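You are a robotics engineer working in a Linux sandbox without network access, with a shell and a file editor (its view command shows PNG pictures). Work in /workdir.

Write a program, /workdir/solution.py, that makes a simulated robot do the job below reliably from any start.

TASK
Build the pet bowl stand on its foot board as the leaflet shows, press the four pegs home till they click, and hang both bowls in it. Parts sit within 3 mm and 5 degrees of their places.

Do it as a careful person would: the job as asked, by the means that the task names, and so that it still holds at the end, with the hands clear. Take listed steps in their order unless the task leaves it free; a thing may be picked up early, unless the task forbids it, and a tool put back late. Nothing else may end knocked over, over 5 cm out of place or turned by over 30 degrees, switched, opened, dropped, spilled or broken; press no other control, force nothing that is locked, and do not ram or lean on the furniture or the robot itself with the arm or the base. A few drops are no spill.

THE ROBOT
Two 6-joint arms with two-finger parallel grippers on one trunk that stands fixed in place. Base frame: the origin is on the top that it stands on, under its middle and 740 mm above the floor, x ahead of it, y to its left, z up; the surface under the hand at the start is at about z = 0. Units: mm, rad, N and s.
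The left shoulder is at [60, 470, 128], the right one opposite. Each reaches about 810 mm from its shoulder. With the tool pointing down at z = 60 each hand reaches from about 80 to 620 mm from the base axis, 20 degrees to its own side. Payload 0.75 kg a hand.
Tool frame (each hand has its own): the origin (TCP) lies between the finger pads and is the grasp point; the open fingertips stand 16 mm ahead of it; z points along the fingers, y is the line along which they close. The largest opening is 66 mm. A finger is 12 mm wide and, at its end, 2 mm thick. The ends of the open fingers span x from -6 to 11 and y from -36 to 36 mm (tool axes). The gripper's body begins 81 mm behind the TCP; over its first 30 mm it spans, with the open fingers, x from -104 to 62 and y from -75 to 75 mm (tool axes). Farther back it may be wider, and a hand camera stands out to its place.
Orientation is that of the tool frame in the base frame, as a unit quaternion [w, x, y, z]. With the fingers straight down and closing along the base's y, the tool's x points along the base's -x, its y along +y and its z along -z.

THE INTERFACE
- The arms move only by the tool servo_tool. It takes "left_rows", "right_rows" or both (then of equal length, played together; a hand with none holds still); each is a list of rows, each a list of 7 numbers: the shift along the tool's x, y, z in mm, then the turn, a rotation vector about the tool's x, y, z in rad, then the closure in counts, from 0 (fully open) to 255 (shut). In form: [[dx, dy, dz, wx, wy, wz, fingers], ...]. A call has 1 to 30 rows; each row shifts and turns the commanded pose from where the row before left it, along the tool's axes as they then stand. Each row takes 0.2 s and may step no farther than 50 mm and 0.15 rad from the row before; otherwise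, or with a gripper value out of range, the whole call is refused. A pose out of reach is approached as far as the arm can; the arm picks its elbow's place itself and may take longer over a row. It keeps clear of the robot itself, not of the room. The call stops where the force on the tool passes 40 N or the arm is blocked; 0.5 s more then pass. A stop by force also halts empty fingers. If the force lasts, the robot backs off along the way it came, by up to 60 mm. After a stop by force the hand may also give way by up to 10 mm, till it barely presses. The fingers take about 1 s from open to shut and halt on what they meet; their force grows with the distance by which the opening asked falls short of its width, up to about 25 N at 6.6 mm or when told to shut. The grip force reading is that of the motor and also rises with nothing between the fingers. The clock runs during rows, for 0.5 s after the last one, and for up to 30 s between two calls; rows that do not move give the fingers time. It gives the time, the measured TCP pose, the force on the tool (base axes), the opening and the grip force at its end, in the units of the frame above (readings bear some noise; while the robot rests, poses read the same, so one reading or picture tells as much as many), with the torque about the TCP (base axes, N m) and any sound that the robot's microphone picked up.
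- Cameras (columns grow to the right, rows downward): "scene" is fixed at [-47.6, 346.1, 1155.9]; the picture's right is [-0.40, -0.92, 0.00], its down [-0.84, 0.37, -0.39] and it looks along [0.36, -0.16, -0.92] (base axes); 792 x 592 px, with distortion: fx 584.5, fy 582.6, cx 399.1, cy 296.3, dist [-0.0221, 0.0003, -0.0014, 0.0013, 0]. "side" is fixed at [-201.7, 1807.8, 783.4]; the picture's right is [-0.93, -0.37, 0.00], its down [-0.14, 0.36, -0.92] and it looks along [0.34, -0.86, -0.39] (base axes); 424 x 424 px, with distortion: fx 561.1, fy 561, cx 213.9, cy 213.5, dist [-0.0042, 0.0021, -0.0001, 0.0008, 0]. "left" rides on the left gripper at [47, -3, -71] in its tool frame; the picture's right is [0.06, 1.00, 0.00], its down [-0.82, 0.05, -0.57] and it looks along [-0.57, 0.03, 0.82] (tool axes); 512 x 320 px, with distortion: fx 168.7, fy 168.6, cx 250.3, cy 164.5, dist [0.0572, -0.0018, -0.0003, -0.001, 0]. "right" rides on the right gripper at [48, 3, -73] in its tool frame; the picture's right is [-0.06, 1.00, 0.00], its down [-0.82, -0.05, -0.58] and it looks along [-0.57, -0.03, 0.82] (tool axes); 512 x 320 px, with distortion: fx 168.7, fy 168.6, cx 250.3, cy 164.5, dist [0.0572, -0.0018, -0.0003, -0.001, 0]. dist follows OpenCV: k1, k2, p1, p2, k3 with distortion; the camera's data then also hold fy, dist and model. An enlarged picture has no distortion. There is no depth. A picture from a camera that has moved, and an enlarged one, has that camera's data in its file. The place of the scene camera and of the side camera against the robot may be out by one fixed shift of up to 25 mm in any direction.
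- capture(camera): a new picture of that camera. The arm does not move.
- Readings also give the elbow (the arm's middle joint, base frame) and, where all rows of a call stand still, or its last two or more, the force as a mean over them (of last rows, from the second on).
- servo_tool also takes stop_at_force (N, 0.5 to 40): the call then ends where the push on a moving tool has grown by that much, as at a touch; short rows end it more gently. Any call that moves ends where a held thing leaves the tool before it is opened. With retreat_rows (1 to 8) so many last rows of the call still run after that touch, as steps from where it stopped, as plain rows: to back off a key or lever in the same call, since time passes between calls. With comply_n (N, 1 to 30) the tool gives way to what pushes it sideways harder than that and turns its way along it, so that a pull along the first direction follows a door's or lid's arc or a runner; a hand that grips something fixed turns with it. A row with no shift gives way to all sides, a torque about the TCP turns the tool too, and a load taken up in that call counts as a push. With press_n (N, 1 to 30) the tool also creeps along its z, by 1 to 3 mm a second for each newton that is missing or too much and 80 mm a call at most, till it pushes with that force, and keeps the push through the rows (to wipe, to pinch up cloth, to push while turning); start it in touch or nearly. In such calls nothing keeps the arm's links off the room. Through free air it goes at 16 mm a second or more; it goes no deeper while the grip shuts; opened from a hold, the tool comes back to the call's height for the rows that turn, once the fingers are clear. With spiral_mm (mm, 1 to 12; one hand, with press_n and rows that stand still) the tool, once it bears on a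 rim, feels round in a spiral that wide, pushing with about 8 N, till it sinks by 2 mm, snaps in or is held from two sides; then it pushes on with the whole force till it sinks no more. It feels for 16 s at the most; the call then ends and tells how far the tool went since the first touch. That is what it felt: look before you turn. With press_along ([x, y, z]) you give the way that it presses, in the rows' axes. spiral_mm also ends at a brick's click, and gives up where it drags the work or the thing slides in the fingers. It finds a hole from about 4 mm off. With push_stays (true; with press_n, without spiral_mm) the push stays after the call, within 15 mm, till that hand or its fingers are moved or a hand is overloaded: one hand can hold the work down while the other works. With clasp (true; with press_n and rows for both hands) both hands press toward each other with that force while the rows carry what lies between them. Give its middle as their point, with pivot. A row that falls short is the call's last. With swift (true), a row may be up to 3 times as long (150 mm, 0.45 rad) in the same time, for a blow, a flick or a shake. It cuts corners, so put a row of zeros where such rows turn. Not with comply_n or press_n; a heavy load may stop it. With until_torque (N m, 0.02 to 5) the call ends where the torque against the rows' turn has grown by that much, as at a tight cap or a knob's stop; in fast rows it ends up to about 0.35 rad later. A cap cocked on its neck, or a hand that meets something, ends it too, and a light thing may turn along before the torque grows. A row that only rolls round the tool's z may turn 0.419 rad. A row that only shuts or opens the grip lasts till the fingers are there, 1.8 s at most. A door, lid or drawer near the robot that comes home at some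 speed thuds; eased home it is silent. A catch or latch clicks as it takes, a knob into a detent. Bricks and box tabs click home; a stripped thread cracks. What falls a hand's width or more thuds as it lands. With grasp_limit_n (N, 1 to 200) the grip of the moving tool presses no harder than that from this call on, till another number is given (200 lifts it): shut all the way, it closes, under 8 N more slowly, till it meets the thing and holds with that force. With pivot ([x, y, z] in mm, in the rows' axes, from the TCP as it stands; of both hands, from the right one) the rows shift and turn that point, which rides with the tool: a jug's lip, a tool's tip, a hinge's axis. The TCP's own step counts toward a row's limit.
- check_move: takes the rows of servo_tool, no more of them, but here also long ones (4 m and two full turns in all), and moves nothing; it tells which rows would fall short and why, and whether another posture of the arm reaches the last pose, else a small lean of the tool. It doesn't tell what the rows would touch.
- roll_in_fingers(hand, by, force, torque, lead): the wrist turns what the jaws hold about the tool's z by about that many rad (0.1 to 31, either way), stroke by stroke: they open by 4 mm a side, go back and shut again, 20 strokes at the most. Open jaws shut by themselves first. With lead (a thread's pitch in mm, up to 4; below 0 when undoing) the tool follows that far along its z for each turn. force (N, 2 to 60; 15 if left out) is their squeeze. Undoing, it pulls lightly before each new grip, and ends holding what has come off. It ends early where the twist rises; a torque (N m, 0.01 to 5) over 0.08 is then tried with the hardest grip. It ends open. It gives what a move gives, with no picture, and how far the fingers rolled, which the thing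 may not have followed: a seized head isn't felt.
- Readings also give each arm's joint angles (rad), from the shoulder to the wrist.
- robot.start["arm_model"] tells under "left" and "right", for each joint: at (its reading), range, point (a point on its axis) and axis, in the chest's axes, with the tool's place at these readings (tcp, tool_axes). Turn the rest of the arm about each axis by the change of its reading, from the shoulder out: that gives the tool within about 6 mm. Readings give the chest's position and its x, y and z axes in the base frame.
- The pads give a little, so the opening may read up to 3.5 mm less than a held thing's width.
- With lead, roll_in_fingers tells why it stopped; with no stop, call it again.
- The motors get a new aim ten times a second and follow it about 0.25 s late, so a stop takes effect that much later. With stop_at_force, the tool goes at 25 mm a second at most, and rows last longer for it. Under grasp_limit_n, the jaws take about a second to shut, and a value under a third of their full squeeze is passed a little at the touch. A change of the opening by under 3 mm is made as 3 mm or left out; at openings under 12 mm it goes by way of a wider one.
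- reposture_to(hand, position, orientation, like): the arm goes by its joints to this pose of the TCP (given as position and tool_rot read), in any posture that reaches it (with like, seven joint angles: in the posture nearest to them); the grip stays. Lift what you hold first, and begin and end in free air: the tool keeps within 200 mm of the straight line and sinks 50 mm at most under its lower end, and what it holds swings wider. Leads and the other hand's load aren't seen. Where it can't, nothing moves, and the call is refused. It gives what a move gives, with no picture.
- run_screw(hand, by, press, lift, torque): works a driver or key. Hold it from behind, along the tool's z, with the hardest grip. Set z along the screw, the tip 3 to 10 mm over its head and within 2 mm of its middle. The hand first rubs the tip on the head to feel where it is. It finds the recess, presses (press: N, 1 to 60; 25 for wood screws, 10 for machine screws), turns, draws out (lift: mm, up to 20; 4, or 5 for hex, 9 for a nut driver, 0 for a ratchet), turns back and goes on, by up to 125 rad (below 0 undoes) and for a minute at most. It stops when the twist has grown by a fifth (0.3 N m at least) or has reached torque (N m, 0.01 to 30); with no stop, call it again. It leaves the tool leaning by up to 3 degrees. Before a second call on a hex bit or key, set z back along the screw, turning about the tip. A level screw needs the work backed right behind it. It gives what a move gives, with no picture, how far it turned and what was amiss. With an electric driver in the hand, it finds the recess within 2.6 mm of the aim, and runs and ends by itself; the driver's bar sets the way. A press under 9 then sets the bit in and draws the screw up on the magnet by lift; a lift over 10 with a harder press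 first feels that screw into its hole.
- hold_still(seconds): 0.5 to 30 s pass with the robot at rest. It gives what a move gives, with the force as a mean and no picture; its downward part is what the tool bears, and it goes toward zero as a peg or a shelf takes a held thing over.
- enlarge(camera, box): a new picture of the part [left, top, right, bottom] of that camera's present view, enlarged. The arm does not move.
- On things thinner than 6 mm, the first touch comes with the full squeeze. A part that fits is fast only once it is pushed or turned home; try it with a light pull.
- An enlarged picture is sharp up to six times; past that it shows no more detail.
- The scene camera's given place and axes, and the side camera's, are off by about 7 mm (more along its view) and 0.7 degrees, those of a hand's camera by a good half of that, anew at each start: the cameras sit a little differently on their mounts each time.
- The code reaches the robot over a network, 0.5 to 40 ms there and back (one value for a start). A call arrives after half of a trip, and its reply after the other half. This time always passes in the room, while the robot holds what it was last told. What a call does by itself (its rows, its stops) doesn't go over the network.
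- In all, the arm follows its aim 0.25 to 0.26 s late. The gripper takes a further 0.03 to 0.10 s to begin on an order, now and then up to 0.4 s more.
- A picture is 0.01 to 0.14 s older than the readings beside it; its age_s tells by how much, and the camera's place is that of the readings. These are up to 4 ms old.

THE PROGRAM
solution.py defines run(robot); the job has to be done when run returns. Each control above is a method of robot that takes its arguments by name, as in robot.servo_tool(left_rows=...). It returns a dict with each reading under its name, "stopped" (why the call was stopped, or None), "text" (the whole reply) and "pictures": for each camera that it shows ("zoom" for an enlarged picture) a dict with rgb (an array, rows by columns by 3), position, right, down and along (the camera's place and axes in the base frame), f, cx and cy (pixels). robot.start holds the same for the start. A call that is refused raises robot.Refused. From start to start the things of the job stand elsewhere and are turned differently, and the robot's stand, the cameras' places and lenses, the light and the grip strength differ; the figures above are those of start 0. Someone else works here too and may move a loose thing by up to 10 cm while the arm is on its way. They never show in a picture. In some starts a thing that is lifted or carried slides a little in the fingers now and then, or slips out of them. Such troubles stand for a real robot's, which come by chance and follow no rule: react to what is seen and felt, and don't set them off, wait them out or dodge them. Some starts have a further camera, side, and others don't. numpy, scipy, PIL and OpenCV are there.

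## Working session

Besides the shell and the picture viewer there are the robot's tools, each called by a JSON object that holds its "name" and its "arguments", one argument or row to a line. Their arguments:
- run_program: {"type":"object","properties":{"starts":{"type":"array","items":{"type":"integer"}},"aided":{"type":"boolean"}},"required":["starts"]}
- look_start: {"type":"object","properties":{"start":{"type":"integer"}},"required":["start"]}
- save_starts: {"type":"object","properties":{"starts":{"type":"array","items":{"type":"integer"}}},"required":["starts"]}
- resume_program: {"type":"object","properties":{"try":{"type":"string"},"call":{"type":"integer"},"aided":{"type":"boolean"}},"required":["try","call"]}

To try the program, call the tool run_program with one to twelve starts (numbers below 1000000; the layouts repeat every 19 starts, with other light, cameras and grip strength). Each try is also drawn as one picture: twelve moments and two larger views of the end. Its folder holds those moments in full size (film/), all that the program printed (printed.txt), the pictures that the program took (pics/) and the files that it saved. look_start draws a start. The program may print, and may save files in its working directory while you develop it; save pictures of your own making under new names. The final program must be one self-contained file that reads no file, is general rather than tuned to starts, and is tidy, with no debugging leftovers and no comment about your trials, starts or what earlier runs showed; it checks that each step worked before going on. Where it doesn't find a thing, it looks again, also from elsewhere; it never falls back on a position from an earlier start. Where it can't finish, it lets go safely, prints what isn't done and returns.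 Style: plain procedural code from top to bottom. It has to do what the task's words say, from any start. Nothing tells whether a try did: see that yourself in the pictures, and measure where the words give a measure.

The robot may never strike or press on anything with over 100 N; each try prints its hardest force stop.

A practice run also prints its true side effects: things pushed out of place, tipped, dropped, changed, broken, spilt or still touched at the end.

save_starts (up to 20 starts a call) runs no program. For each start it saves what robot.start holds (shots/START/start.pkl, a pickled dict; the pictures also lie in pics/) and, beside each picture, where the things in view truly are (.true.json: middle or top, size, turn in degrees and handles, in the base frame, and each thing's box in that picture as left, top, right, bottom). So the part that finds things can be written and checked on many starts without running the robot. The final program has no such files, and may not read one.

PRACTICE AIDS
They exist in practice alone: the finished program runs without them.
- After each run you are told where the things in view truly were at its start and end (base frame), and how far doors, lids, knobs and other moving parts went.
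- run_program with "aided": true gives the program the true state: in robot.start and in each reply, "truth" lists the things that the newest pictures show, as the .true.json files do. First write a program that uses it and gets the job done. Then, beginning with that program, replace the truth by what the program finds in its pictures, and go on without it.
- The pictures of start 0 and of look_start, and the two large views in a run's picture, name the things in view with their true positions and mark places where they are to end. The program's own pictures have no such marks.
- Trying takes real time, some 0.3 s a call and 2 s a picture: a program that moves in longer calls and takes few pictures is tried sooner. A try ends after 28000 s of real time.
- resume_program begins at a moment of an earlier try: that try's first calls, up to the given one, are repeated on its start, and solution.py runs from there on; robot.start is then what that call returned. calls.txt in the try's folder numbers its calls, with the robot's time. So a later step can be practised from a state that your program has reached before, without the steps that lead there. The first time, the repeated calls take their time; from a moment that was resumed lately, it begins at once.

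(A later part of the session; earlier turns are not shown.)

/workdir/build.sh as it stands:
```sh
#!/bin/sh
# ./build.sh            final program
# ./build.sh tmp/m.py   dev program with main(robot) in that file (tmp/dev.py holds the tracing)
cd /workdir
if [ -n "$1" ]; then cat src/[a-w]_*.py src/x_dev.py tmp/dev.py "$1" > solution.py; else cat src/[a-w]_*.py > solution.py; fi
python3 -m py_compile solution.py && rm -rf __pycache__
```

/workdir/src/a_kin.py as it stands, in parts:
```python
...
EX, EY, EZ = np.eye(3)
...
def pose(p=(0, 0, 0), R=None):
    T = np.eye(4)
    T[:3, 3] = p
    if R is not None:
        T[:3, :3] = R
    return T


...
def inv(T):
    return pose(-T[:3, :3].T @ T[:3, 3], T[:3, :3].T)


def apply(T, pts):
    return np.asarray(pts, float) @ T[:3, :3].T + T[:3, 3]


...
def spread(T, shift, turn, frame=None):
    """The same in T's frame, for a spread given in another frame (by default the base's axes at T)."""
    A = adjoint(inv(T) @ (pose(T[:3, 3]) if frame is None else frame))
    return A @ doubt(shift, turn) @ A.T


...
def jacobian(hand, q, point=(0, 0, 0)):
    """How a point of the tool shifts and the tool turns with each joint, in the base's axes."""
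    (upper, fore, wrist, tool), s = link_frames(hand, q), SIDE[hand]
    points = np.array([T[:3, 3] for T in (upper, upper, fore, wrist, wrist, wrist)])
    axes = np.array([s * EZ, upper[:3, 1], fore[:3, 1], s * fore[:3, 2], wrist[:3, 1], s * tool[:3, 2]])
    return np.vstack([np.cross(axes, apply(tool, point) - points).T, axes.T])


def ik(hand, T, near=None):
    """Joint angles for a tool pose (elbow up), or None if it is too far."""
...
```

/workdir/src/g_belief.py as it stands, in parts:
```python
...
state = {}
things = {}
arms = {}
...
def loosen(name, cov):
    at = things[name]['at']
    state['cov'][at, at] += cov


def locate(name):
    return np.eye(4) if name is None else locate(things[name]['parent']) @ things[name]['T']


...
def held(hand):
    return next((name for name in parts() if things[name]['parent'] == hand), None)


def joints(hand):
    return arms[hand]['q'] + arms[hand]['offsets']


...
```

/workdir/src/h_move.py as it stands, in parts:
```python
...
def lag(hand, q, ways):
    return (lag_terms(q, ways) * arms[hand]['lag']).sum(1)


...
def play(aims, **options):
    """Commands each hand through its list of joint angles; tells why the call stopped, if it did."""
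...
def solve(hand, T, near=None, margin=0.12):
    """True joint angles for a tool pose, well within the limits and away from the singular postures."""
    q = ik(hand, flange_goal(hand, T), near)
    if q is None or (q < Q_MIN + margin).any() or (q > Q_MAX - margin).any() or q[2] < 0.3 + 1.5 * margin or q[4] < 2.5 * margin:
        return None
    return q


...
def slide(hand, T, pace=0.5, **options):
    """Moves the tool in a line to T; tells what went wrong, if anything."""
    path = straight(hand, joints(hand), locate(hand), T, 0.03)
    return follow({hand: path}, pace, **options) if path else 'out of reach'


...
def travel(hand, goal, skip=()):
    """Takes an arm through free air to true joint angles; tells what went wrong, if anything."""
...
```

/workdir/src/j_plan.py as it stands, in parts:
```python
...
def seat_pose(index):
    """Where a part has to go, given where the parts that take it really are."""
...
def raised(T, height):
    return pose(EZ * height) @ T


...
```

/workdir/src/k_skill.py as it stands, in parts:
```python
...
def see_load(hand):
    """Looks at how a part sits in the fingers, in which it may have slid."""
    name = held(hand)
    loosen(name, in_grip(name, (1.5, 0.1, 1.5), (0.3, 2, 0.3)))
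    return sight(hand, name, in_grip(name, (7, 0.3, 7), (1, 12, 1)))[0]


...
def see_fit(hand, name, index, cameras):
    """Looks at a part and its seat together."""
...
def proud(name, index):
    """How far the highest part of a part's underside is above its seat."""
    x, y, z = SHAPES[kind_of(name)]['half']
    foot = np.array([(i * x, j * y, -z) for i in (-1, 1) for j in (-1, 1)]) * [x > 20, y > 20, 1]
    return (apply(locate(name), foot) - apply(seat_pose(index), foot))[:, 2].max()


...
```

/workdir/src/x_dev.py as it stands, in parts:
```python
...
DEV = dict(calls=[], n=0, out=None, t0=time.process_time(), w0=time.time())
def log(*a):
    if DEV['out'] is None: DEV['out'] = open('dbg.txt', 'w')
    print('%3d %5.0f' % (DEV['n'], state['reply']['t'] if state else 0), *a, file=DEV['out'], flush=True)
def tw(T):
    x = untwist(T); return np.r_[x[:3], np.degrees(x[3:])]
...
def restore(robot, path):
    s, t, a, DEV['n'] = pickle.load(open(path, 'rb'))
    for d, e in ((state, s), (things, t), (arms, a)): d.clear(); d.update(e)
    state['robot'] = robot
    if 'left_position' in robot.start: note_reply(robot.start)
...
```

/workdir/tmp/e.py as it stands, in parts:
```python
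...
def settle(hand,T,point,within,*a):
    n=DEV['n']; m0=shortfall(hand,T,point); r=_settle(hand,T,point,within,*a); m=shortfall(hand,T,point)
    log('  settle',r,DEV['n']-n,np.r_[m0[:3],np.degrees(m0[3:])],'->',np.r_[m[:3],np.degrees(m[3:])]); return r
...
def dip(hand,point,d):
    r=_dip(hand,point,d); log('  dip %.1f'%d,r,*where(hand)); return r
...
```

```bash
cd /workdir; cat src/k_skill.py src/x_dev.py tmp/dev.py; ls runs/014_start9 runs/014_start9/pics | head -60
```

```text
# ---------------------------------------------------------------- taking hold, passing on and letting go

def recheck(view, name, slack):
    """Observes a part; if it is not where it was thought to be, searches for it within a slack."""
    seen = observe(view, name)
    if seen is False:
        before = state['cov'].copy()
        loosen(name, slack)
        seen = observe(view, name, least=0.7)
        if not seen:
            state['cov'] = before
    return seen


def in_grip(name, shift, turn):
    """A spread given along and about the axes of the tool that holds a part."""
    return spread(things[name]['T'], shift, turn, pose(PINCH))


def sight(camera, name, slack):
    """Takes a close picture of a part, to correct where it and the things around it are."""
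    view = take_picture(camera, corners_of(name, 20), 4)
    seen = recheck(view, name, slack)
    if seen and camera in SIDE:
        for other in nearby(camera, 3):
            if other != name:
                observe(view, other, least=0.7)
    return seen, view


def close_in(hand, name, grasp, opening):
    """Brings the open fingers round a part, looking on the way; tells what went wrong, if anything."""
    set_fingers(hand, opening)
    goal = solve(hand, backed(locate(name) @ grasp['T'], STANDOFF), None, 0.05)
    trouble = 'out of reach' if goal is None else travel(hand, goal)
    for distance in (22, 0):
        if trouble:
            return trouble
        seen, view = sight(hand, name, spread(locate(name), (12, 12, 2), (2, 2, 8)))
        if seen is None:
            seen, view = sight('scene', name, spread(locate(name), (12, 12, 1), (1, 1, 8)))
        if seen is False:
            return 'not there'
        if seen and distance and 'twins' in SHAPES[kind_of(name)] and settle_twin(view, name):
            return 'turned otherwise'
        trouble = slide(hand, backed(locate(name) @ grasp['T'], distance + 2), 0.4 if distance else 0.15)
    if not trouble:
        sight(hand, name, doubt(3, 3))
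        settle(hand, locate(name) @ grasp['T'], PINCH, (1.5, 1.2, 2.5, 2.5))
    return trouble


def take(hand, name, grasp):
    """Shuts the fingers on a part and lets it ride with the hand; tells if they met it."""
    if abs(grip(hand, 0) - grasp['width'] + 1.5) > 4.5:
        return False
    rehang(name, hand, 0)
    loosen(name, in_grip(name, (1, 4, 1), (4, 2, 4)))
    expect(name, hand, inv(grasp['T']), spread(inv(grasp['T']), (50, 0.4, 50), (1.2, 50, 1.2), pose(PINCH)))
    things[name]['width'] = arms[hand]['width']
    return True


def back_off(hand, distance=STANDOFF):
    """Draws the open hand back along its fingers."""
    for way in (distance, distance / 2):
        trouble = slide(hand, backed(locate(hand), way), 0.3)
        if trouble != 'out of reach':
            return trouble
    return slide(hand, raised(locate(hand), 30), 0.3)


def still_held(hand):
    """Tells if the fingers still hold their part, and marks it lost if not."""
    name = held(hand)
    if arms[hand]['width'] > min(things[name]['width'] - 4, 0.5 * things[name]['width']):
        return True
    rehang(name, None, 0)
    things[name]['lost'] = True
    return False


def see_load(hand):
    """Looks at how a part sits in the fingers, in which it may have slid."""
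    name = held(hand)
    loosen(name, in_grip(name, (1.5, 0.1, 1.5), (0.3, 2, 0.3)))
    return sight(hand, name, in_grip(name, (7, 0.3, 7), (1, 12, 1)))[0]


def pick(step):
    hand, name = step['hand'], step['name']
    withdraw(RESTING, [OTHER[hand]])
    trouble = close_in(hand, name, step['grasp'], step['opening'])
    if trouble == 'not there':
        things[name]['lost'] = True
    if not trouble and not take(hand, name, step['grasp']):
        grip(hand, step['opening'])
        back_off(hand)
        loosen(name, spread(locate(name), (5, 5, 0.5), (0.5, 0.5, 8)))
        trouble = 'missed'
    if trouble:
        return trouble
    trouble = slide(hand, raised(locate(hand), 50), 0.3)
    if not still_held(hand):
        return 'slipped out'
    see_load(hand)
    return trouble


def pass_on(step):
    giver, taker, name = step['hand'], OTHER[step['hand']], held(step['hand'])
    trouble = travel(giver, solve(giver, step['at'] @ inv(things[name]['T']), None, 0.03))
    if not still_held(giver):
        return 'slipped out'
    see_load(giver)
    opening = min(66, step['grasp']['width'] + 24)
    trouble = trouble or close_in(taker, name, step['grasp'], opening)
    if not trouble and not take(taker, name, step['grasp']):
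        grip(taker, opening)
        trouble = 'missed'
    if trouble:
        if gap(locate(taker), locate(name) @ step['grasp']['T'])[0] < 40:
            back_off(taker)
        return trouble
    grip(giver, min(66, arms[giver]['width'] + 24))
    back_off(giver)
    withdraw(RESTING, [giver])
    if not still_held(taker):
        return 'slipped out'
    see_load(taker)
    return None


def let_go(hand, opening, parent):
    """Takes the push off a part, opens the fingers and backs off."""
    name, q = held(hand), arms[hand]['q']
    play({hand: [q + lag(hand, q, np.zeros(6))] * 2})
    rehang(name, parent, 0)
    grip(hand, opening)
    back_off(hand)
    return name


def put_down(step):
    hand, name = step['hand'], held(step['hand'])
    withdraw(RESTING, [OTHER[hand]])
    tool_at = lambda height: raised(step['at'], height) @ inv(things[name]['T'])
    trouble = travel(hand, solve(hand, tool_at(45), None, 0.03))
    if not still_held(hand):
        return 'slipped out'
    see_load(hand)
    trouble = trouble or slide(hand, tool_at(4), 0.2)
    if trouble:
        return trouble
    settle(hand, tool_at(3), PINCH, (6, 1.5, 2, 10), 3)
    dip(hand, PINCH, locate(name)[2, 3] - step['at'][2, 3] + 1)
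    let_go(hand, step['opening'], None)
    loosen(name, spread(locate(name), (2, 2, 2), (3, 3, 4)))
    rest = pose(locate(name)[:3, 3] * [1, 1, 0] + step['at'][2, 3] * EZ, step['at'][:3, :3])
    expect(name, None, rest, spread(rest, (1e3, 1e3, 0.3), (0.5, 0.5, 1e3)))
    if sight(hand, name, spread(rest, (10, 10, 1), (1, 1, 15)))[0] is False:
        things[name]['lost'] = True
    return None


# ---------------------------------------------------------------- fitting a part into its seat

def dip(hand, point, distance):
    """Lowers a point of the tool by the shoulder alone, so that the other joints stay stuck where they are."""
    q = arms[hand]['q']
    start = ik(hand, arms[hand]['aim'], q)
    aim = start.copy()
    aim[1] = max(start[1] + 0.002, q[1] - distance / jacobian(hand, joints(hand), point)[2, 1] + lag(hand, q, np.ones(6))[1])
    return play({hand: [start + share * (aim - start) for share in (0.5, 0.8, 1, 1)]})


def bear_down(hand, T, point, force, rows=4):
    """Commands the tool to T and so much farther that, held up there, it pushes straight down with this force."""
    q, start = solve(hand, T, joints(hand), 0.0), ik(hand, arms[hand]['aim'], arms[hand]['q'])
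    if q is None:
        return 'out of reach'
    J = jacobian(hand, q, point)
    ways = np.sign(np.linalg.solve(J, [0, 0, -1, 0, 0, 0]) * [0, 1, 1, 0, 1, 0])
    aim = q - arms[hand]['offsets'] + lag(hand, q, ways) - force * J[2] / STIFFNESS / 1000
    return play({hand: [start + (aim - start) * min(1.0, (k + 1) / rows) for k in range(rows + 1)]})


def mates_of(index):
    return list(dict.fromkeys(state['seated'][m] for m, _ in SEATS[index]['mates']))


def see_fit(hand, name, index, cameras):
    """Looks at a part and its seat together."""
    mouth = [apply(locate('board'), p) + EZ * (SEATS[index]['depth'] - SHAPES[kind_of(name)]['half'][2]) for _, p in SEATS[index]['mates']]
    points = np.vstack([corners_of(name, 5)] + [np.array(mouth) + 25 * way * e for way in (1, -1) for e in (EX, EY)])
    for camera, most in cameras:
        view = take_picture(camera, points, most)
        for other in dict.fromkeys(['board'] + mates_of(index) + [name] + nearby(camera, 3) * (most == 1)):
            observe(view, other, least=0.65)


def proud(name, index):
    """How far the highest part of a part's underside is above its seat."""
    x, y, z = SHAPES[kind_of(name)]['half']
    foot = np.array([(i * x, j * y, -z) for i in (-1, 1) for j in (-1, 1)]) * [x > 20, y > 20, 1]
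    return (apply(locate(name), foot) - apply(seat_pose(index), foot))[:, 2].max()


def insert(hand, name, index):
    """From above its seat, lines a part up and lowers it in; tells what went wrong, if anything."""
    kind, depth = kind_of(name), SEATS[index]['depth']
    tool_at = lambda height: raised(seat_pose(index), height) @ inv(things[name]['T'])
    length = SHAPES[kind]['half'][0]
    within = (0.5, 1.3, min(2.0, np.degrees(1.3 / length)), min(2.0, np.degrees(0.6 / length)))
    for attempt in range(5):
        foot = apply(things[name]['T'], -EZ * SHAPES[kind]['half'][2])
        trouble = slide(hand, tool_at(depth + 6), 0.2)
        if trouble:
            return trouble
        for cameras in ([(hand, 1), ('scene', 6)], [(hand, 4)]):
            see_fit(hand, name, index, cameras)
            swing = jacobian(hand, joints(hand), foot)[:3, 1]
            settle(hand, pose(swing / swing[2] * 4.5) @ tool_at(depth), foot, within, 8)
        lowest = max(depth - 5, LET_GO_ABOVE.get(kind, 0) - 1)
        for _ in range(3):
            if proud(name, index) > lowest + 2:
                dip(hand, foot, proud(name, index) - lowest + 1.5 * _)
        if proud(name, index) < lowest + 2.5:
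            break
        see_fit(hand, name, index, [(hand, 4), ('scene', 6)])
        if proud(name, index) < lowest + 2.5:
            break
    else:
        slide(hand, tool_at(depth + 30), 0.3)
        return 'does not go in'
    end = LET_GO_ABOVE.get(kind, 0)
    for force in (3,) if end else (5, 12, 20):
        bear_down(hand, tool_at(end), foot, force, 3 + int(max(0, proud(name, index) - end) / 3))
        if proud(name, index) < end + 1:
            break
    return None


def place(step):
    hand, index, name = step['hand'], step['seat'], held(step['hand'])
    turn_frame(name, step['turn'])
    withdraw(RESTING, [OTHER[hand]])
    trouble = travel(hand, solve(hand, raised(seat_pose(index), SEATS[index]['depth'] + 30) @ inv(things[name]['T']), None, 0.03))
    if not still_held(hand):
        return 'slipped out'
    if trouble:
        return trouble
    see_load(hand)
    see_fit(hand, name, index, [(hand, 1), ('scene', 6)])
    trouble = insert(hand, name, index)
    if trouble:
        return trouble
    let_go(hand, step['opening'], 'board')
    loosen(name, spread(locate(name), (1, 1, 1 + LET_GO_ABOVE.get(kind_of(name), 0)), 1.5))
    see_fit(hand, name, index, [(hand, 4), ('scene', 6)])
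    state['seated'][index] = name
    return None


# ================================================================ DEV ONLY
import pickle, time, os, sys, traceback, copy
np.set_printoptions(suppress=True, linewidth=200, precision=1)
DEV = dict(calls=[], n=0, out=None, t0=time.process_time(), w0=time.time())
def log(*a):
    if DEV['out'] is None: DEV['out'] = open('dbg.txt', 'w')
    print('%3d %5.0f' % (DEV['n'], state['reply']['t'] if state else 0), *a, file=DEV['out'], flush=True)
def tw(T):
    x = untwist(T); return np.r_[x[:3], np.degrees(x[3:])]
def sd(C):
    x = np.sqrt(np.abs(np.diag(C))); return np.r_[x[:3], np.degrees(x[3:])]
class Rec:
    def __init__(s, robot): s.r = robot; s.start = robot.start; s.Refused = robot.Refused
    def __getattr__(s, k):
        def f(**kw):
            r = getattr(s.r, k)(**kw); DEV['n'] += 1
            DEV['calls'].append((k, kw, {a: b if a != 'pictures' else {c: {x: y for x, y in p.items() if x != 'rgb'} for c, p in b.items()} for a, b in r.items()}))
            if 'text' in r and not r.get('pictures'):
                head = [l for l in r['text'].split('\n') if not l.startswith(('t:', 'left', 'right', 'chest', 'stops so', 'truth'))]
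                if head: log('REPLY', k, head)
            if r.get('truth'): DEV['truth'] = r['truth']
            return r
        return f
def overlay(view, shape, T, colour, walls=None):
    k = 2 if view['rgb'].shape[1] <= 512 else 1
    if 'dbg' not in view:
        view['dbg'] = cv2.resize(view['rgb'].clip(0, 255).astype(np.uint8), None, fx=k, fy=k); view['n'] = DEV['n']
    for u in edges_in_view(view, shape, T, walls)[3]:
        x, y = np.round((u + .5) * k - .5).astype(int); view['dbg'][y:y + 1, x:x + 1] = colour
    os.makedirs('dbg', exist_ok=True); cv2.imwrite('dbg/%03d.jpg' % view['n'], view['dbg'][..., ::-1], [cv2.IMWRITE_JPEG_QUALITY, 92, cv2.IMWRITE_JPEG_SAMPLING_FACTOR, cv2.IMWRITE_JPEG_SAMPLING_FACTOR_444])
_observe, _refine = observe, refine
def refine(views, shape, T, prior, cov, walls=None, *a):
    r = _refine(views, shape, T, prior, cov, walls, *a); DEV['fit'] = (r, walls, shape); return r
def observe(view, name, *a, **k):
    DEV['fit'] = None; X, _, C = relative(name, view['frame']); T = locate(name); V = locate(view['frame'])
    ok = _observe(view, name, *a, **k)
    if DEV['fit']:
        (U, post, share), walls, shape = DEV['fit']; v = dict(view, T=V)
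        if not ok: overlay(v, shape, T, (255, 0, 255), walls)
        overlay(v, shape, U, (0, 0, 255) if ok else (255, 0, 0), walls); view['dbg'], view['n'] = v['dbg'], v['n']
        log('   obs', view['frame'][:5], name, ok, '%.2f' % share, tw(inv(T) @ U), 'prior', sd(C))
    return ok
def checkpoint(tag):
    pickle.dump(({k: v for k, v in state.items() if k != 'robot'}, things, arms, DEV['n']), open('ck_%d.pkl' % DEV['n'], 'wb')); log('CHECKPOINT', tag)
def restore(robot, path):
    s, t, a, DEV['n'] = pickle.load(open(path, 'rb'))
    for d, e in ((state, s), (things, t), (arms, a)): d.clear(); d.update(e)
    state['robot'] = robot
    if 'left_position' in robot.start: note_reply(robot.start)
def report():
    for n in parts(): log('  part', n, locate(n)[:3, 3], locate(n)[2, :3], things[n]['parent'], 'LOST' if things[n]['lost'] else '')
    for h in SIDE: log('  arm', h, np.degrees(arms[h]['offsets']), 'base', tw(inv(pose(SHOULDER[h])) @ things[h + ' base']['T'] @ pose(SHOULDER[h])), 'mount', tw(inv(arms[h]['mount']) @ things[h + ' camera']['T']), 'lag', (arms[h]['lag'] * 1e3).round().astype(int).tolist())
def traced(name):
    f = globals()[name]
    def g(*a, **k):
        t = time.process_time(); r = f(*a, **k)
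        short = lambda x: x if isinstance(x, (str, bool, int, type(None))) else round(float(x), 1) if isinstance(x, (float, np.floating)) else bool(x) if isinstance(x, np.bool_) else '.'
        log(name, *[short(x) for x in a], '->', short(r), 'cpu %.1f' % (time.process_time() - t) if time.process_time() - t > .5 else ''); return r
    globals()[name] = g
def run(robot):
    robot = Rec(robot)
    try:
        main(robot)
    except Exception:
        log(traceback.format_exc()); print(traceback.format_exc()[-600:])
    finally:
        pickle.dump(DEV['calls'], open('calls.pkl', 'wb'))
        if state: report(); checkpoint('end')
        print('cpu %.0f wall %.0f' % (time.process_time() - DEV['t0'], time.time() - DEV['w0']))
for n in ('survey','calibrate','travel','settle_twin','close_in','take','slide','insert','pick','pass_on','put_down','place','grip'): traced(n)
_settle,_dip,_bear=settle,dip,bear_down
def settle(hand,T,point,within,*a):
    n=DEV['n']; m0=shortfall(hand,T,point); r=_settle(hand,T,point,within,*a); m=shortfall(hand,T,point)
    log('  settle',r,DEV['n']-n,np.r_[m0[:3],np.degrees(m0[3:])],'->',np.r_[m[:3],np.degrees(m[3:])]); return r
def where(hand):
    n=held(hand); i=DEV.get('seat')
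    return '' if n is None or i is None else (tw(inv(seat_pose(i))@locate(n)),'F',state['reply'][hand+'_contact_force'])
def dip(hand,point,d):
    r=_dip(hand,point,d); log('  dip %.1f'%d,r,*where(hand)); return r
def bear_down(hand,T,point,f,*a):
    r=_bear(hand,T,point,f,*a); log('  bear',f,r,*where(hand)); return r
def do(kind,count=9):
    for _ in range(count):
        seats=[i for i,s in enumerate(SEATS) if s['kind']==kind and i not in state['seated']]
        if not seats: return
        step=plan(kind,seats)
        if step is None: log('NO PLAN'); return
        log('STEP',{k:v for k,v in step.items() if k in ('do','hand','name','seat','cost','chain','opening')}); DEV['seat']=step.get('seat')
        r={'pick':pick,'pass':pass_on,'put down':put_down,'place':place}[step['do']](step)
        if step['do']=='place' and not r: log('SEATED',tw(inv(seat_pose(step['seat']))@locate(state['seated'][step['seat']])))
        if r: print(kind,step['do'],r); state['mishaps'][step['blame']]=state['mishaps'].get(step['blame'],0)+.5
        if any(things[n]['lost'] for n in parts()): survey()
        checkpoint(step['do'])
runs/014_start9:
calls.pkl
calls.txt
ck_181.pkl
dbg
dbg.txt
film
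film.png
pics
printed.txt
solution.py

runs/014_start9/pics:
116_left.json
116_left.png
118_left.json
118_left.png
119_left.json
119_left.png
122_left.json
122_left.png
129_zoom.json
129_zoom.png
132_zoom.json
132_zoom.png
133_zoom.json
133_zoom.png
137_zoom.json
137_zoom.png
139_left.json
139_left.png
144_zoom.json
144_zoom.png
147_zoom.json
147_zoom.png
148_zoom.json
148_zoom.png
152_left.json
152_left.png
154_left.json
154_left.png
157_zoom.json
157_zoom.png
160_left.json
160_left.png
161_zoom.json
161_zoom.png
165_left.json
165_left.png
167_left.json
167_left.png
175_zoom.json
175_zoom.png
178_left.json
178_left.png
179_zoom.json
179_zoom.png
183_left.json
183_left.png
185_left.json
```

```bash
cd /workdir; sed -n 1,60p runs/014_start9/dbg.txt | cut -c1-200
```

```text
 98   133 travel left . -> None 
 99   133    obs left  leg 2 True 0.96 [-2.1 -0.1 -1.6 -0.1  2.5 -0.4] prior [1.6 0.2 1.5 0.3 2.  0.5]
 99   133    obs left  board True 0.93 [-0.3  1.1 -0.   0.1  0.1 -0.1] prior [1.1 1.3 1.1 0.3 0.3 0.3]
 99   133    obs left  long rail 1 True 1.00 [ 0.2 -0.2 -1.2  0.1 -0.2  0.1] prior [0.6 0.3 0.9 0.2 0.2 0.1]
 99   133    obs left  long rail 2 True 0.83 [ 0.1 -0.3 -0.   0.2 -0.3  0.2] prior [0.5 0.3 0.6 0.2 0.2 0.1]
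100   133    obs left  board True 0.95 [ 0.2 -0.1 -0.   0.   0.  -0. ] prior [0.2 0.4 0.9 0.2 0.2 0.1]
100   133    obs left  leg 2 True 0.96 [-0.  -0.  -0.  -0.   0.  -0.1] prior [0.2 0.1 0.2 0.2 0.2 0.3]
100   133    obs left  long rail 1 True 1.00 [ 0.1 -0.  -0.1  0.1 -0.   0. ] prior [0.4 0.3 0.5 0.2 0.2 0.1]
100   133    obs left  long rail 2 True 0.93 [ 0.  -0.1  0.1  0.2 -0.1  0.1] prior [0.4 0.3 0.4 0.2 0.2 0.1]
101   136 slide left . 0.2 -> None 
102   136    obs left  board True 0.95 [ 0.1  0.2 -0.1  0.  -0.  -0. ] prior [0.4 0.5 0.9 0.2 0.2 0.1]
102   136    obs left  leg 2 True 0.93 [ 0.  -0.1  0.1 -0.   0.  -0. ] prior [0.1 0.1 0.2 0.1 0.1 0.3]
102   136    obs left  long rail 1 True 1.00 [ 0.   0.1 -0.6  0.2  0.   0.1] prior [0.4 0.3 0.5 0.2 0.2 0.1]
102   136    obs left  long rail 2 True 0.81 [-0.  -0.1  0.2  0.2 -0.1  0.1] prior [0.4 0.3 0.4 0.2 0.2 0.1]
108   141   settle True 6 [-2.   1.  -1.9  0.3 -0.1 -0.2] -> [-0.2  0.3 -0.2  0.2 -0.2 -0.7]
109   141    obs left  board True 0.96 [ 0.5 -0.1  0.  -0.  -0.   0. ] prior [0.5 0.6 0.9 0.2 0.2 0.1]
109   141    obs left  leg 2 True 0.98 [-0.4 -0.1 -0.5 -0.1  0.2 -0. ] prior [0.1 0.1 0.2 0.1 0.1 0.2]
109   141 BEFORE (1.5, 0) 4 10 [ 0.  -0.3 19.4  0.3  0.2  0.6]
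110   141 REPLY servo_tool ['the left tool went since the first touch: [1.6, 4.3, -0.5]']
111   160    obs left  leg 2 True 0.97 [ 0.9  0.1  0.6  0.4 -2.6  0.3] prior [1.7 0.2 1.5 0.3 2.  0.3]
111   160    obs left  board True 0.96 [ 0.4  1.9 -0.9  0.2  0.2  0.5] prior [0.4 0.6 0.9 0.2 0.2 0.1]
111   160    obs left  long rail 1 True 0.93 [ 0.6 -0.2 -0.3  0.1 -0.1 -0.1] prior [0.5 0.3 0.6 0.2 0.2 0.1]
111   160    obs left  long rail 2 False 0.25 [ 0.1 -0.4 -0.6 -0.  -0.   0. ] prior [0.4 0.3 0.4 0.2 0.2 0.1]
112   160    obs left  board True 0.96 [ 0.3  0.5 -0.1  0.   0.1  0.4] prior [0.2 0.4 0.8 0.2 0.2 0.1]
112   160    obs left  leg 2 True 0.98 [-0.3 -0.   0.1  0.1  0.4  0.1] prior [0.2 0.1 0.2 0.1 0.2 0.3]
112   160 AFTER 19.0 None [ 1.8 -0.3  0.2  1.6 -0.1  0.5] [-20.9, 3.0, 14.3]
113   163 UP [ 18.1 -14.6  31.    1.7  -3.6   0.7]
115   166 slide left . 0.3 -> None 
116   166    obs left  leg 2 True 0.87 [-2.3 -0.2 -0.  -1.9  8.6  0.2] prior [1.7 0.2 1.5 0.3 2.  0.4]
116   166    obs left  board True 0.75 [-1.3  0.4  0.6  0.2  0.4  0.9] prior [0.6 0.7 0.9 0.2 0.2 0.2]
116   166    obs left  long rail 1 True 0.97 [-0.1  1.   0.9  0.2  0.2 -0.2] prior [0.5 0.4 0.6 0.2 0.2 0.1]
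116   166    obs left  long rail 2 True 0.76 [ 0.1 -0.1  0.4  0.2  0.1  0. ] prior [0.5 0.3 0.5 0.2 0.2 0.1]
117   168 slide left . 0.2 -> None 
118   168    obs left  board True 0.67 [-0.1  1.2 -0.2  0.2  0.2  0.5] prior [0.5 0.6 0.9 0.2 0.2 0.1]
118   168    obs left  leg 2 True 0.97 [ 0.  -0.2  0.  -0.8 -0.   0.1] prior [0.2 0.1 0.2 0.2 0.1 0.2]
118   168    obs left  long rail 1 True 0.82 [ 0.3 -0.3  0.   0.2  0.  -0.1] prior [0.5 0.5 0.6 0.2 0.2 0.1]
118   168    obs left  long rail 2 True 0.66 [-0.1 -0.8  0.4  0.4  0.1  0.1] prior [0.5 0.3 0.6 0.2 0.2 0.1]
121   171   settle True 3 [-3.4  0.5 -3.8 -0.   0.6 -0.1] -> [ 0.1  0.2 -0.3 -0.6  0.3  0.2]
122   171    obs left  board True 0.80 [-0.1  0.4  0.1  0.1  0.1  0.3] prior [0.4 0.5 0.9 0.2 0.2 0.1]
122   171    obs left  leg 2 True 0.98 [-0.2 -0.3 -0.2 -0.7  0.2  0.1] prior [0.1 0.1 0.2 0.1 0.1 0.2]
122   171 BEFORE (0, -1.5) 8 10 [-1.7 -2.3 19.7 -0.8 -0.2 -0.2]
123   171 REPLY servo_tool ['the left tool went since the first touch: [4.1, 6.5, -3.2]']
124   189    obs left  leg 2 True 0.97 [ 1.   0.3  3.3  2.1 -3.2 -0.2] prior [1.7 0.2 1.5 0.3 2.  0.3]
124   189    obs left  board True 0.81 [-0.1  0.1  0.1  0.1  0.2  0.4] prior [0.4 0.5 0.9 0.2 0.2 0.1]
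124   189    obs left  long rail 1 False 0.70 [ 0.1 -0.  -0.   0.1  0.1 -0.1] prior [0.4 0.4 0.6 0.2 0.2 0.1]
124   189    obs left  long rail 2 False 0.59 [-0.  -0.6  0.3  0.3  0.1  0. ] prior [0.5 0.4 0.6 0.2 0.2 0.1]
125   189    obs left  board True 0.80 [-0.1  0.2 -0.   0.   0.1  0.2] prior [0.4 0.4 0.9 0.2 0.2 0.1]
125   189    obs left  leg 2 True 0.98 [ 0.   0.1  0.3  0.7  0.3 -0.2] prior [0.2 0.1 0.2 0.2 0.1 0.2]
125   189 AFTER 17.8 None [ 5.6 -5.7 15.7  0.7 -1.3 -1.1] [-3.6, 2.9, 9.3]
126   192 UP [ 7.7 -6.7 55.2  1.6 -3.8 -0.5]
128   194 slide left . 0.3 -> None 
129   194    obs left  leg 2 True 0.98 [ 0.2 -0.   0.2  0.1 -0.2 -0.1] prior [1.6 0.2 1.5 0.3 2.  0.3]
129   194    obs left  board False 0.69 [ 0.4 -0.1  0.   0.1  0.   0.5] prior [0.7 0.7 1.  0.2 0.2 0.2]
129   194    obs left  long rail 1 True 0.95 [-0.1  0.6  0.4  0.2  0.1 -0.1] prior [0.7 0.6 0.7 0.2 0.2 0.2]
129   194    obs left  long rail 2 True 0.80 [-0.2 -0.6  0.5  0.3  0.   0.2] prior [0.6 0.4 0.6 0.2 0.2 0.1]
130   195 slide left . 0.2 -> None 
131   195    obs left  board True 0.73 [ 0.6  0.1 -0.2  0.1  0.1  0.4] prior [0.5 0.7 0.9 0.2 0.2 0.1]
131   195    obs left  leg 2 True 0.97 [-0.1  0.  -0.2  0.   0.   0. ] prior [0.2 0.1 0.2 0.2 0.1 0.2]
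131   195    obs left  long rail 1 True 0.91 [ 0.2 -0.4 -0.4  0.1  0.  -0. ] prior [0.4 0.4 0.6 0.2 0.2 0.1]
131   195    obs left  long rail 2 True 0.71 [-0.  -0.4  0.2  0.3 -0.   0.2] prior [0.5 0.3 0.5 0.2 0.2 0.1]
```

View /workdir/runs/014_start9/film.png

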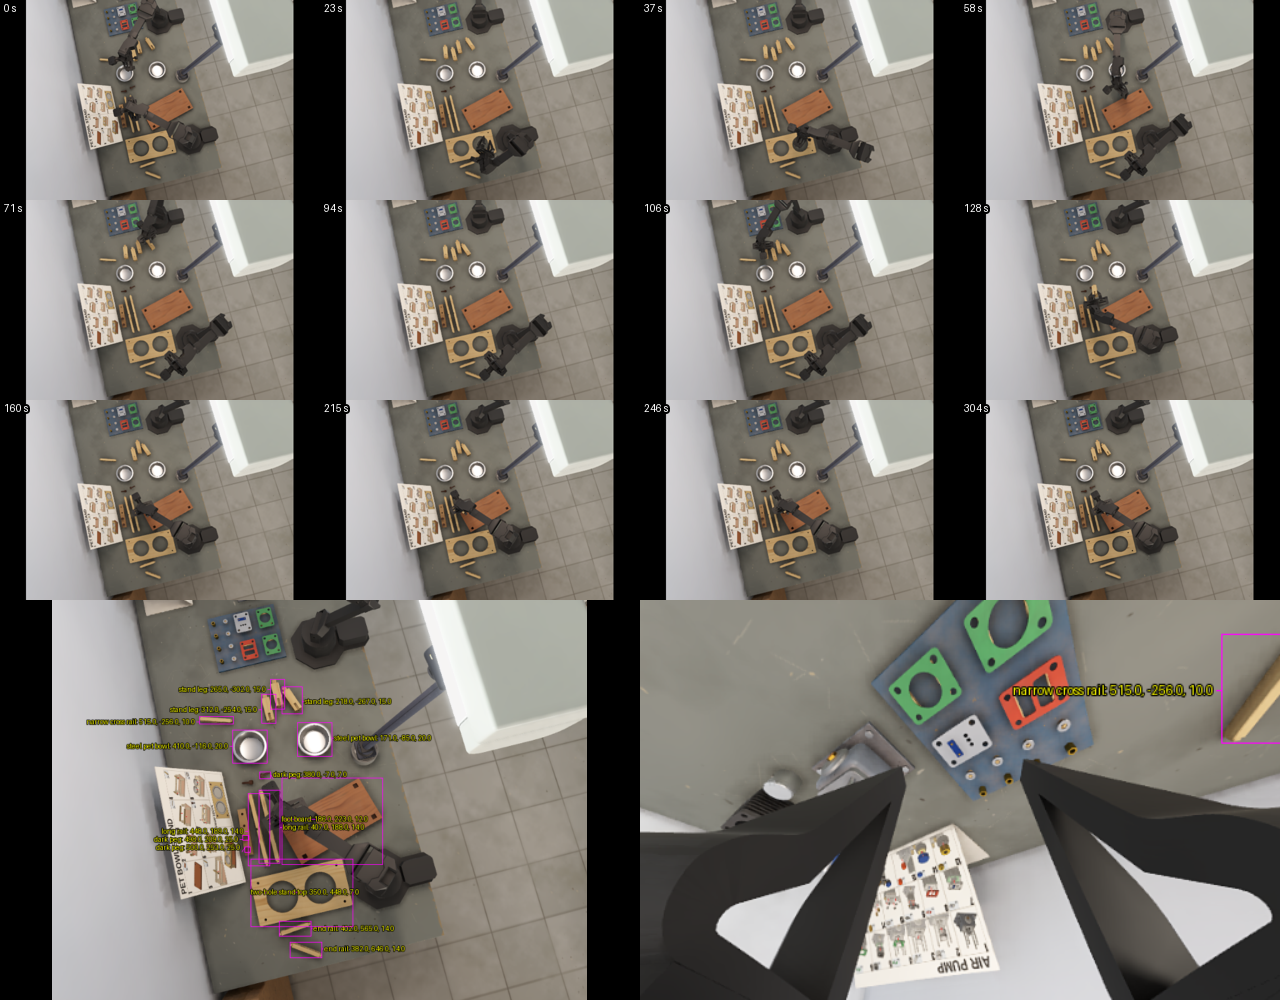

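```bash
cd /workdir; cat > tmp/m.py <<'E'
def tipoff(name,i):
    X=inv(seat_pose(i))@locate(name); return np.r_[apply(X,(0,0,-53.5))+[0,0,53.5],tw(X)[3:]]
def main(robot):
    restore(robot,'/workdir/runs/013_start9/ck_97.pkl')
    hand='left'; name=held(hand); i=3; DEV['seat']=i
    tool_at=lambda h,o=(0,0): raised(seat_pose(i),h)@pose((*o,0))@inv(things[name]['T'])
    travel(hand,solve(hand,tool_at(47))); see_load(hand); see_fit(hand,name,i,[(hand,1)])
    offs=[(0,0),(.7,0),(-.7,0),(0,.7),(0,-.7),(1.4,0),(-1.4,0),(0,1.4),(0,-1.4),(2.1,0),(-2.1,0),(0,2.1),(0,-2.1),(1,1),(-1,1),(1,-1),(-1,-1),(0,0),(.4,.4),(-.4,-.4),(.4,-.4),(-.4,.4)]
    for o in offs:
        foot=apply(things[name]['T'],-EZ*53.5)
        swing = jacobian(hand, joints(hand), foot)[:3, 1]
        slide(hand,pose(swing/swing[2]*4)@tool_at(17,o),.2); see_fit(hand,name,i,[(hand,1)])
        settle(hand,pose(swing/swing[2]*3.5)@tool_at(17,o),foot,(.3,1,1,1),6); see_fit(hand,name,i,[(hand,4)])
        b=tipoff(name,i); up=ik(hand,arms[hand]['aim'],arms[hand]['q']); q0=arms[hand]['q'].copy()
        dip(hand,foot,proud(name,i)-12); m=tipoff(name,i)
        if m[2]>14.5: dip(hand,foot,proud(name,i)-9)
        m2=tipoff(name,i)
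        loosen('board',spread(locate('board'),(.5,.5,0),(0,0,.2))); see_load(hand); see_fit(hand,name,i,[(hand,4)])
        log('TAP',o,b[:3],m[:3],m2[:3],tipoff(name,i),state['reply']['left_contact_force'])
        a=ik(hand,arms[hand]['aim'],arms[hand]['q']); a[1]=q0[1]-.01+lag(hand,q0,-np.ones(6))[1]; play({hand:[a,a,a]})
E
./build.sh tmp/m.py
```

```text
(no output)
```

{"name": "resume_program", "arguments": {
  "try": "013_start9",
  "call": 97
}}

```text
start 9: the program ran to its end; ended at 350 s after 281 calls; force stops 0; side effects: stand leg3 is still touched; picture: runs/015_start9/film.png
truly, at the start (base frame, mm): foot board middle [169.0, 216.0, 12.0], turned 15.0 degrees; stand leg middle [177.0, -307.0, 15.0], turned -151.0 degrees; stand leg middle [263.0, -301.0, 15.0], turned -170.0 degrees; stand leg middle [312.0, -254.0, 15.0], turned -170.0 degrees; stand leg middle [369.0, -286.0, 15.0], turned -178.0 degrees; long rail middle [407.0, 188.0, 14.0], turned -89.0 degrees; end rail middle [402.0, 565.0, 14.0], turned -175.0 degrees; long rail middle [448.0, 189.0, 14.0], turned -89.0 degrees; end rail middle [382.0, 646.0, 14.0], turned 146.0 degrees; narrow cross rail middle [515.0, -256.0, 10.0], turned 162.0 degrees; two-hole stand top middle [350.0, 448.0, 7.0], turned -1.0 degrees; steel pet bowl middle [171.0, -85.0, 20.0], turned -111.0 degrees; steel pet bowl middle [410.0, -116.0, 20.0], turned -89.0 degrees; dark peg middle [500.0, 253.0, 25.0], turned -93.0 degrees; dark peg middle [498.0, 209.0, 25.0], turned -93.0 degrees; dark peg middle [380.0, -7.0, 7.0], turned 144.0 degrees
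truly, at the end (base frame, mm): foot board middle [169.0, 216.0, 12.0], turned 15.0 degrees; stand leg middle [218.0, -267.0, 15.0], turned -151.0 degrees; stand leg middle [265.0, -302.0, 15.0], turned -170.0 degrees; stand leg middle [312.0, -254.0, 15.0], turned -170.0 degrees; stand leg middle [327.0, 186.0, 83.0], turned 105.0 degrees; long rail middle [407.0, 188.0, 14.0], turned -89.0 degrees; end rail middle [402.0, 565.0, 14.0], turned -175.0 degrees; long rail middle [448.0, 189.0, 14.0], turned -89.0 degrees; end rail middle [382.0, 646.0, 14.0], turned 146.0 degrees; narrow cross rail middle [515.0, -256.0, 10.0], turned 162.0 degrees; two-hole stand top middle [350.0, 448.0, 7.0], turned -1.0 degrees; steel pet bowl middle [171.0, -85.0, 20.0], turned -111.0 degrees; steel pet bowl middle [410.0, -116.0, 20.0], turned -89.0 degrees; dark peg middle [500.0, 253.0, 25.0], turned -93.0 degrees; dark peg middle [498.0, 209.0, 25.0], turned -93.0 degrees; dark peg middle [380.0, -7.0, 7.0], turned 144.0 degrees
cpu 13 wall 221
```

```bash
cd /workdir; grep -E "TAP" runs/015_start9/dbg.txt | cut -c1-200; grep -c False runs/015_start9/dbg.txt; ls runs/015_start9/dbg | tr '\n' ' '
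```

```text
113   144 TAP (0, 0) [-0.7 -0.4 19.1] [ 0.3 -0.3 15.2] [ 0.3 -0.4 15.1] [-0.7 -0.6 15.5  0.8 -0.4  0.6] [-6.3, 5.9, 5.9]
127   155 TAP (0.7, 0) [-1.9 -2.  20.7] [-0.3 -1.7 16.4] [-0.5 -1.8 16.2] [-1.4 -2.3 16.7  0.9 -0.6  0.8] [-5.2, 6.2, 11.3]
141   166 TAP (-0.7, 0) [-2.7 -0.7 21.2] [-0.8  0.8 16.8] [-0.8  0.8 16.6] [-1.8  0.  17.1  0.5 -0.3 -0.2] [-4.2, 3.3, 8.6]
153   176 TAP (0, 0.7) [-1.8  0.1 19.6] [-0.8  0.7 16.9] [-0.9  0.6 16.9] [-2.2  0.1 17.3  0.6 -0.2 -0.2] [-3.8, 3.3, 11.6]
167   186 TAP (0, -0.7) [-2.5 -1.2 20.6] [-1.8 -1.1 17.1] [-2.1 -1.2 17. ] [-3.  -1.5 17.5  0.9 -0.3  0.6] [-5.3, 2.8, 9.5]
178   195 TAP (1.4, 0) [-0.3 -0.9 20. ] [ 1.  -1.3 17.4] [ 0.4 -1.5 17.3] [-0.5 -1.5 17.4  0.7 -0.6  0.3] [-7.8, 7.7, 10.4]
187   201 TAP (-1.4, 0) [-3.  -0.7 20.6] [-1.5  0.  17.5] [-1.6 -0.  17.6] [-2.8 -0.3 17.3  0.7 -0.5  0.1] [-2.1, 3.2, 13.6]
201   212 TAP (0, 1.4) [-2.7  0.4 20.5] [-1.1  1.1 17.2] [-1.3  1.  17.3] [-2.8  0.4 17.6  1.2  0.   0.1] [-4.1, 3.9, 10.1]
211   220 TAP (0, -1.4) [-1.9 -2.3 20.3] [-0.1 -1.4 16.8] [-0.8 -1.5 16.8] [-1.6 -2.1 17.3  0.8 -0.7  0. ] [-5.4, 6.2, 12.5]
221   227 TAP (2.1, 0) [-0.1 -1.  20.1] [ 3.9  1.3 10.8] [ 3.9  1.3 10.8] [ 0.7  0.5 11.1  0.5  0.6 -0.2] [-0.6, -0.2, 1.9]
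235   238 TAP (-2.1, 0) [-3.4 -0.4 21.2] [-0.3  1.2 17.3] [-0.5  1.2 17.1] [-1.6  0.6 17.7  1.1 -1.3  0.5] [-3.8, 3.5, 13.0]
248   248 TAP (0, 2.1) [-2.4  1.2 20.7] [-1.1  2.  17.2] [-1.2  1.9 17.2] [-2.4  1.3 17.5  0.6 -0.9  0.3] [-5.5, 4.7, 11.8]
260   257 TAP (0, -2.1) [-1.5 -2.8 20.9] [ 0.2 -2.4 17.5] [-0.9 -2.7 17.3] [-1.5 -3.  17.6  1.1 -1.5  0.2] [-6.0, 7.1, 12.6]
274   269 TAP (1, 1) [-1.1  0.  20.1] [ 0.8 -0.3 16.7] [ 0.6 -0.2 16.5] [-0.  -0.5 16.7  0.7 -1.3  0.2] [-6.5, 6.5, 10.6]
284   276 TAP (-1, 1) [-2.8  0.2 20. ] [ 2.3  0.9 11.1] [ 2.3  0.9 11.1] [ 0.7  0.4 11.1  0.7 -0.9 -0.2] [1.3, 0.0, 2.9]
298   287 TAP (1, -1) [-0.7 -1.9 19.8] [ 0.7 -1.5 16.9] [ 0.6 -1.5 16.9] [-0.8 -2.  16.9  0.2 -0.6 -0.4] [-6.0, 6.5, 9.7]
310   296 TAP (-1, -1) [-2.8 -1.9 20.8] [ 0.5 -0.9 16.5] [ 0.5 -0.9 16.5] [-0.7 -1.4 17.   0.6 -0.5  0. ] [-2.7, 3.4, 14.0]
324   307 TAP (0, 0) [-2.9 -0.9 20.3] [-1.4 -0.1 17.3] [-2.  -0.5 17.2] [-3.  -0.7 17.3  0.5 -0.7 -0.8] [-6.4, 6.5, 10.2]
336   316 TAP (0.4, 0.4) [-1.4 -0.5 19.6] [-0.5 -0.9 17. ] [-0.9 -0.9 16.9] [-1.8 -1.3 17.1  0.4 -0.6 -0.3] [-5.5, 6.9, 11.6]
350   327 TAP (-0.4, -0.4) [-2.2 -1.  19.2] [-1.9 -0.3 16.7] [-2.2 -0.4 16.6] [-3.2 -0.9 16.6  0.2  0.2  0.3] [-5.9, 7.0, 7.7]
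363   337 TAP (0.4, -0.4) [-1.6 -1.6 21.4] [ 2.   0.6 12. ] [ 2.   0.6 12. ] [ 0.1  0.2 11.9  0.6  0.3 -0.7] [-0.1, -1.0, 3.7]
377   348 TAP (-0.4, 0.4) [-2.  -0.7 19.8] [ 0.5 -0.1 15. ] [ 0.3 -0.1 14.9] [-0.4 -0.7 14.8  0.4 -1.1  0.1] [-5.7, 6.1, 11.5]
11
099.jpg 100.jpg 102.jpg 109.jpg 112.jpg 113.jpg 116.jpg 123.jpg 126.jpg 127.jpg 130.jpg 137.jpg 140.jpg 141.jpg 144.jpg 149.jpg 152.jpg 153.jpg 156.jpg 163.jpg 166.jpg 167.jpg 170.jpg 174.jpg 177.jpg 178.jpg 181.jpg 183.jpg 186.jpg 187.jpg 190.jpg 197.jpg 200.jpg 201.jpg 204.jpg 207.jpg 210.jpg 211.jpg 214.jpg 218.jpg 220.jpg 221.jpg 224.jpg 231.jpg 234.jpg 235.jpg 238.jpg 244.jpg 247.jpg 248.jpg 251.jpg 256.jpg 259.jpg 260.jpg 263.jpg 270.jpg 273.jpg 274.jpg 277.jpg 281.jpg 283.jpg 284.jpg 287.jpg 294.jpg 297.jpg 298.jpg 301.jpg 306.jpg 309.jpg 310.jpg 313.jpg 320.jpg 323.jpg 324.jpg 327.jpg 332.jpg 335.jpg 336.jpg 339.jpg 346.jpg 349.jpg 350.jpg 353.jpg 360.jpg 362.jpg 363.jpg 366.jpg 373.jpg 376.jpg 377.jpg 
```

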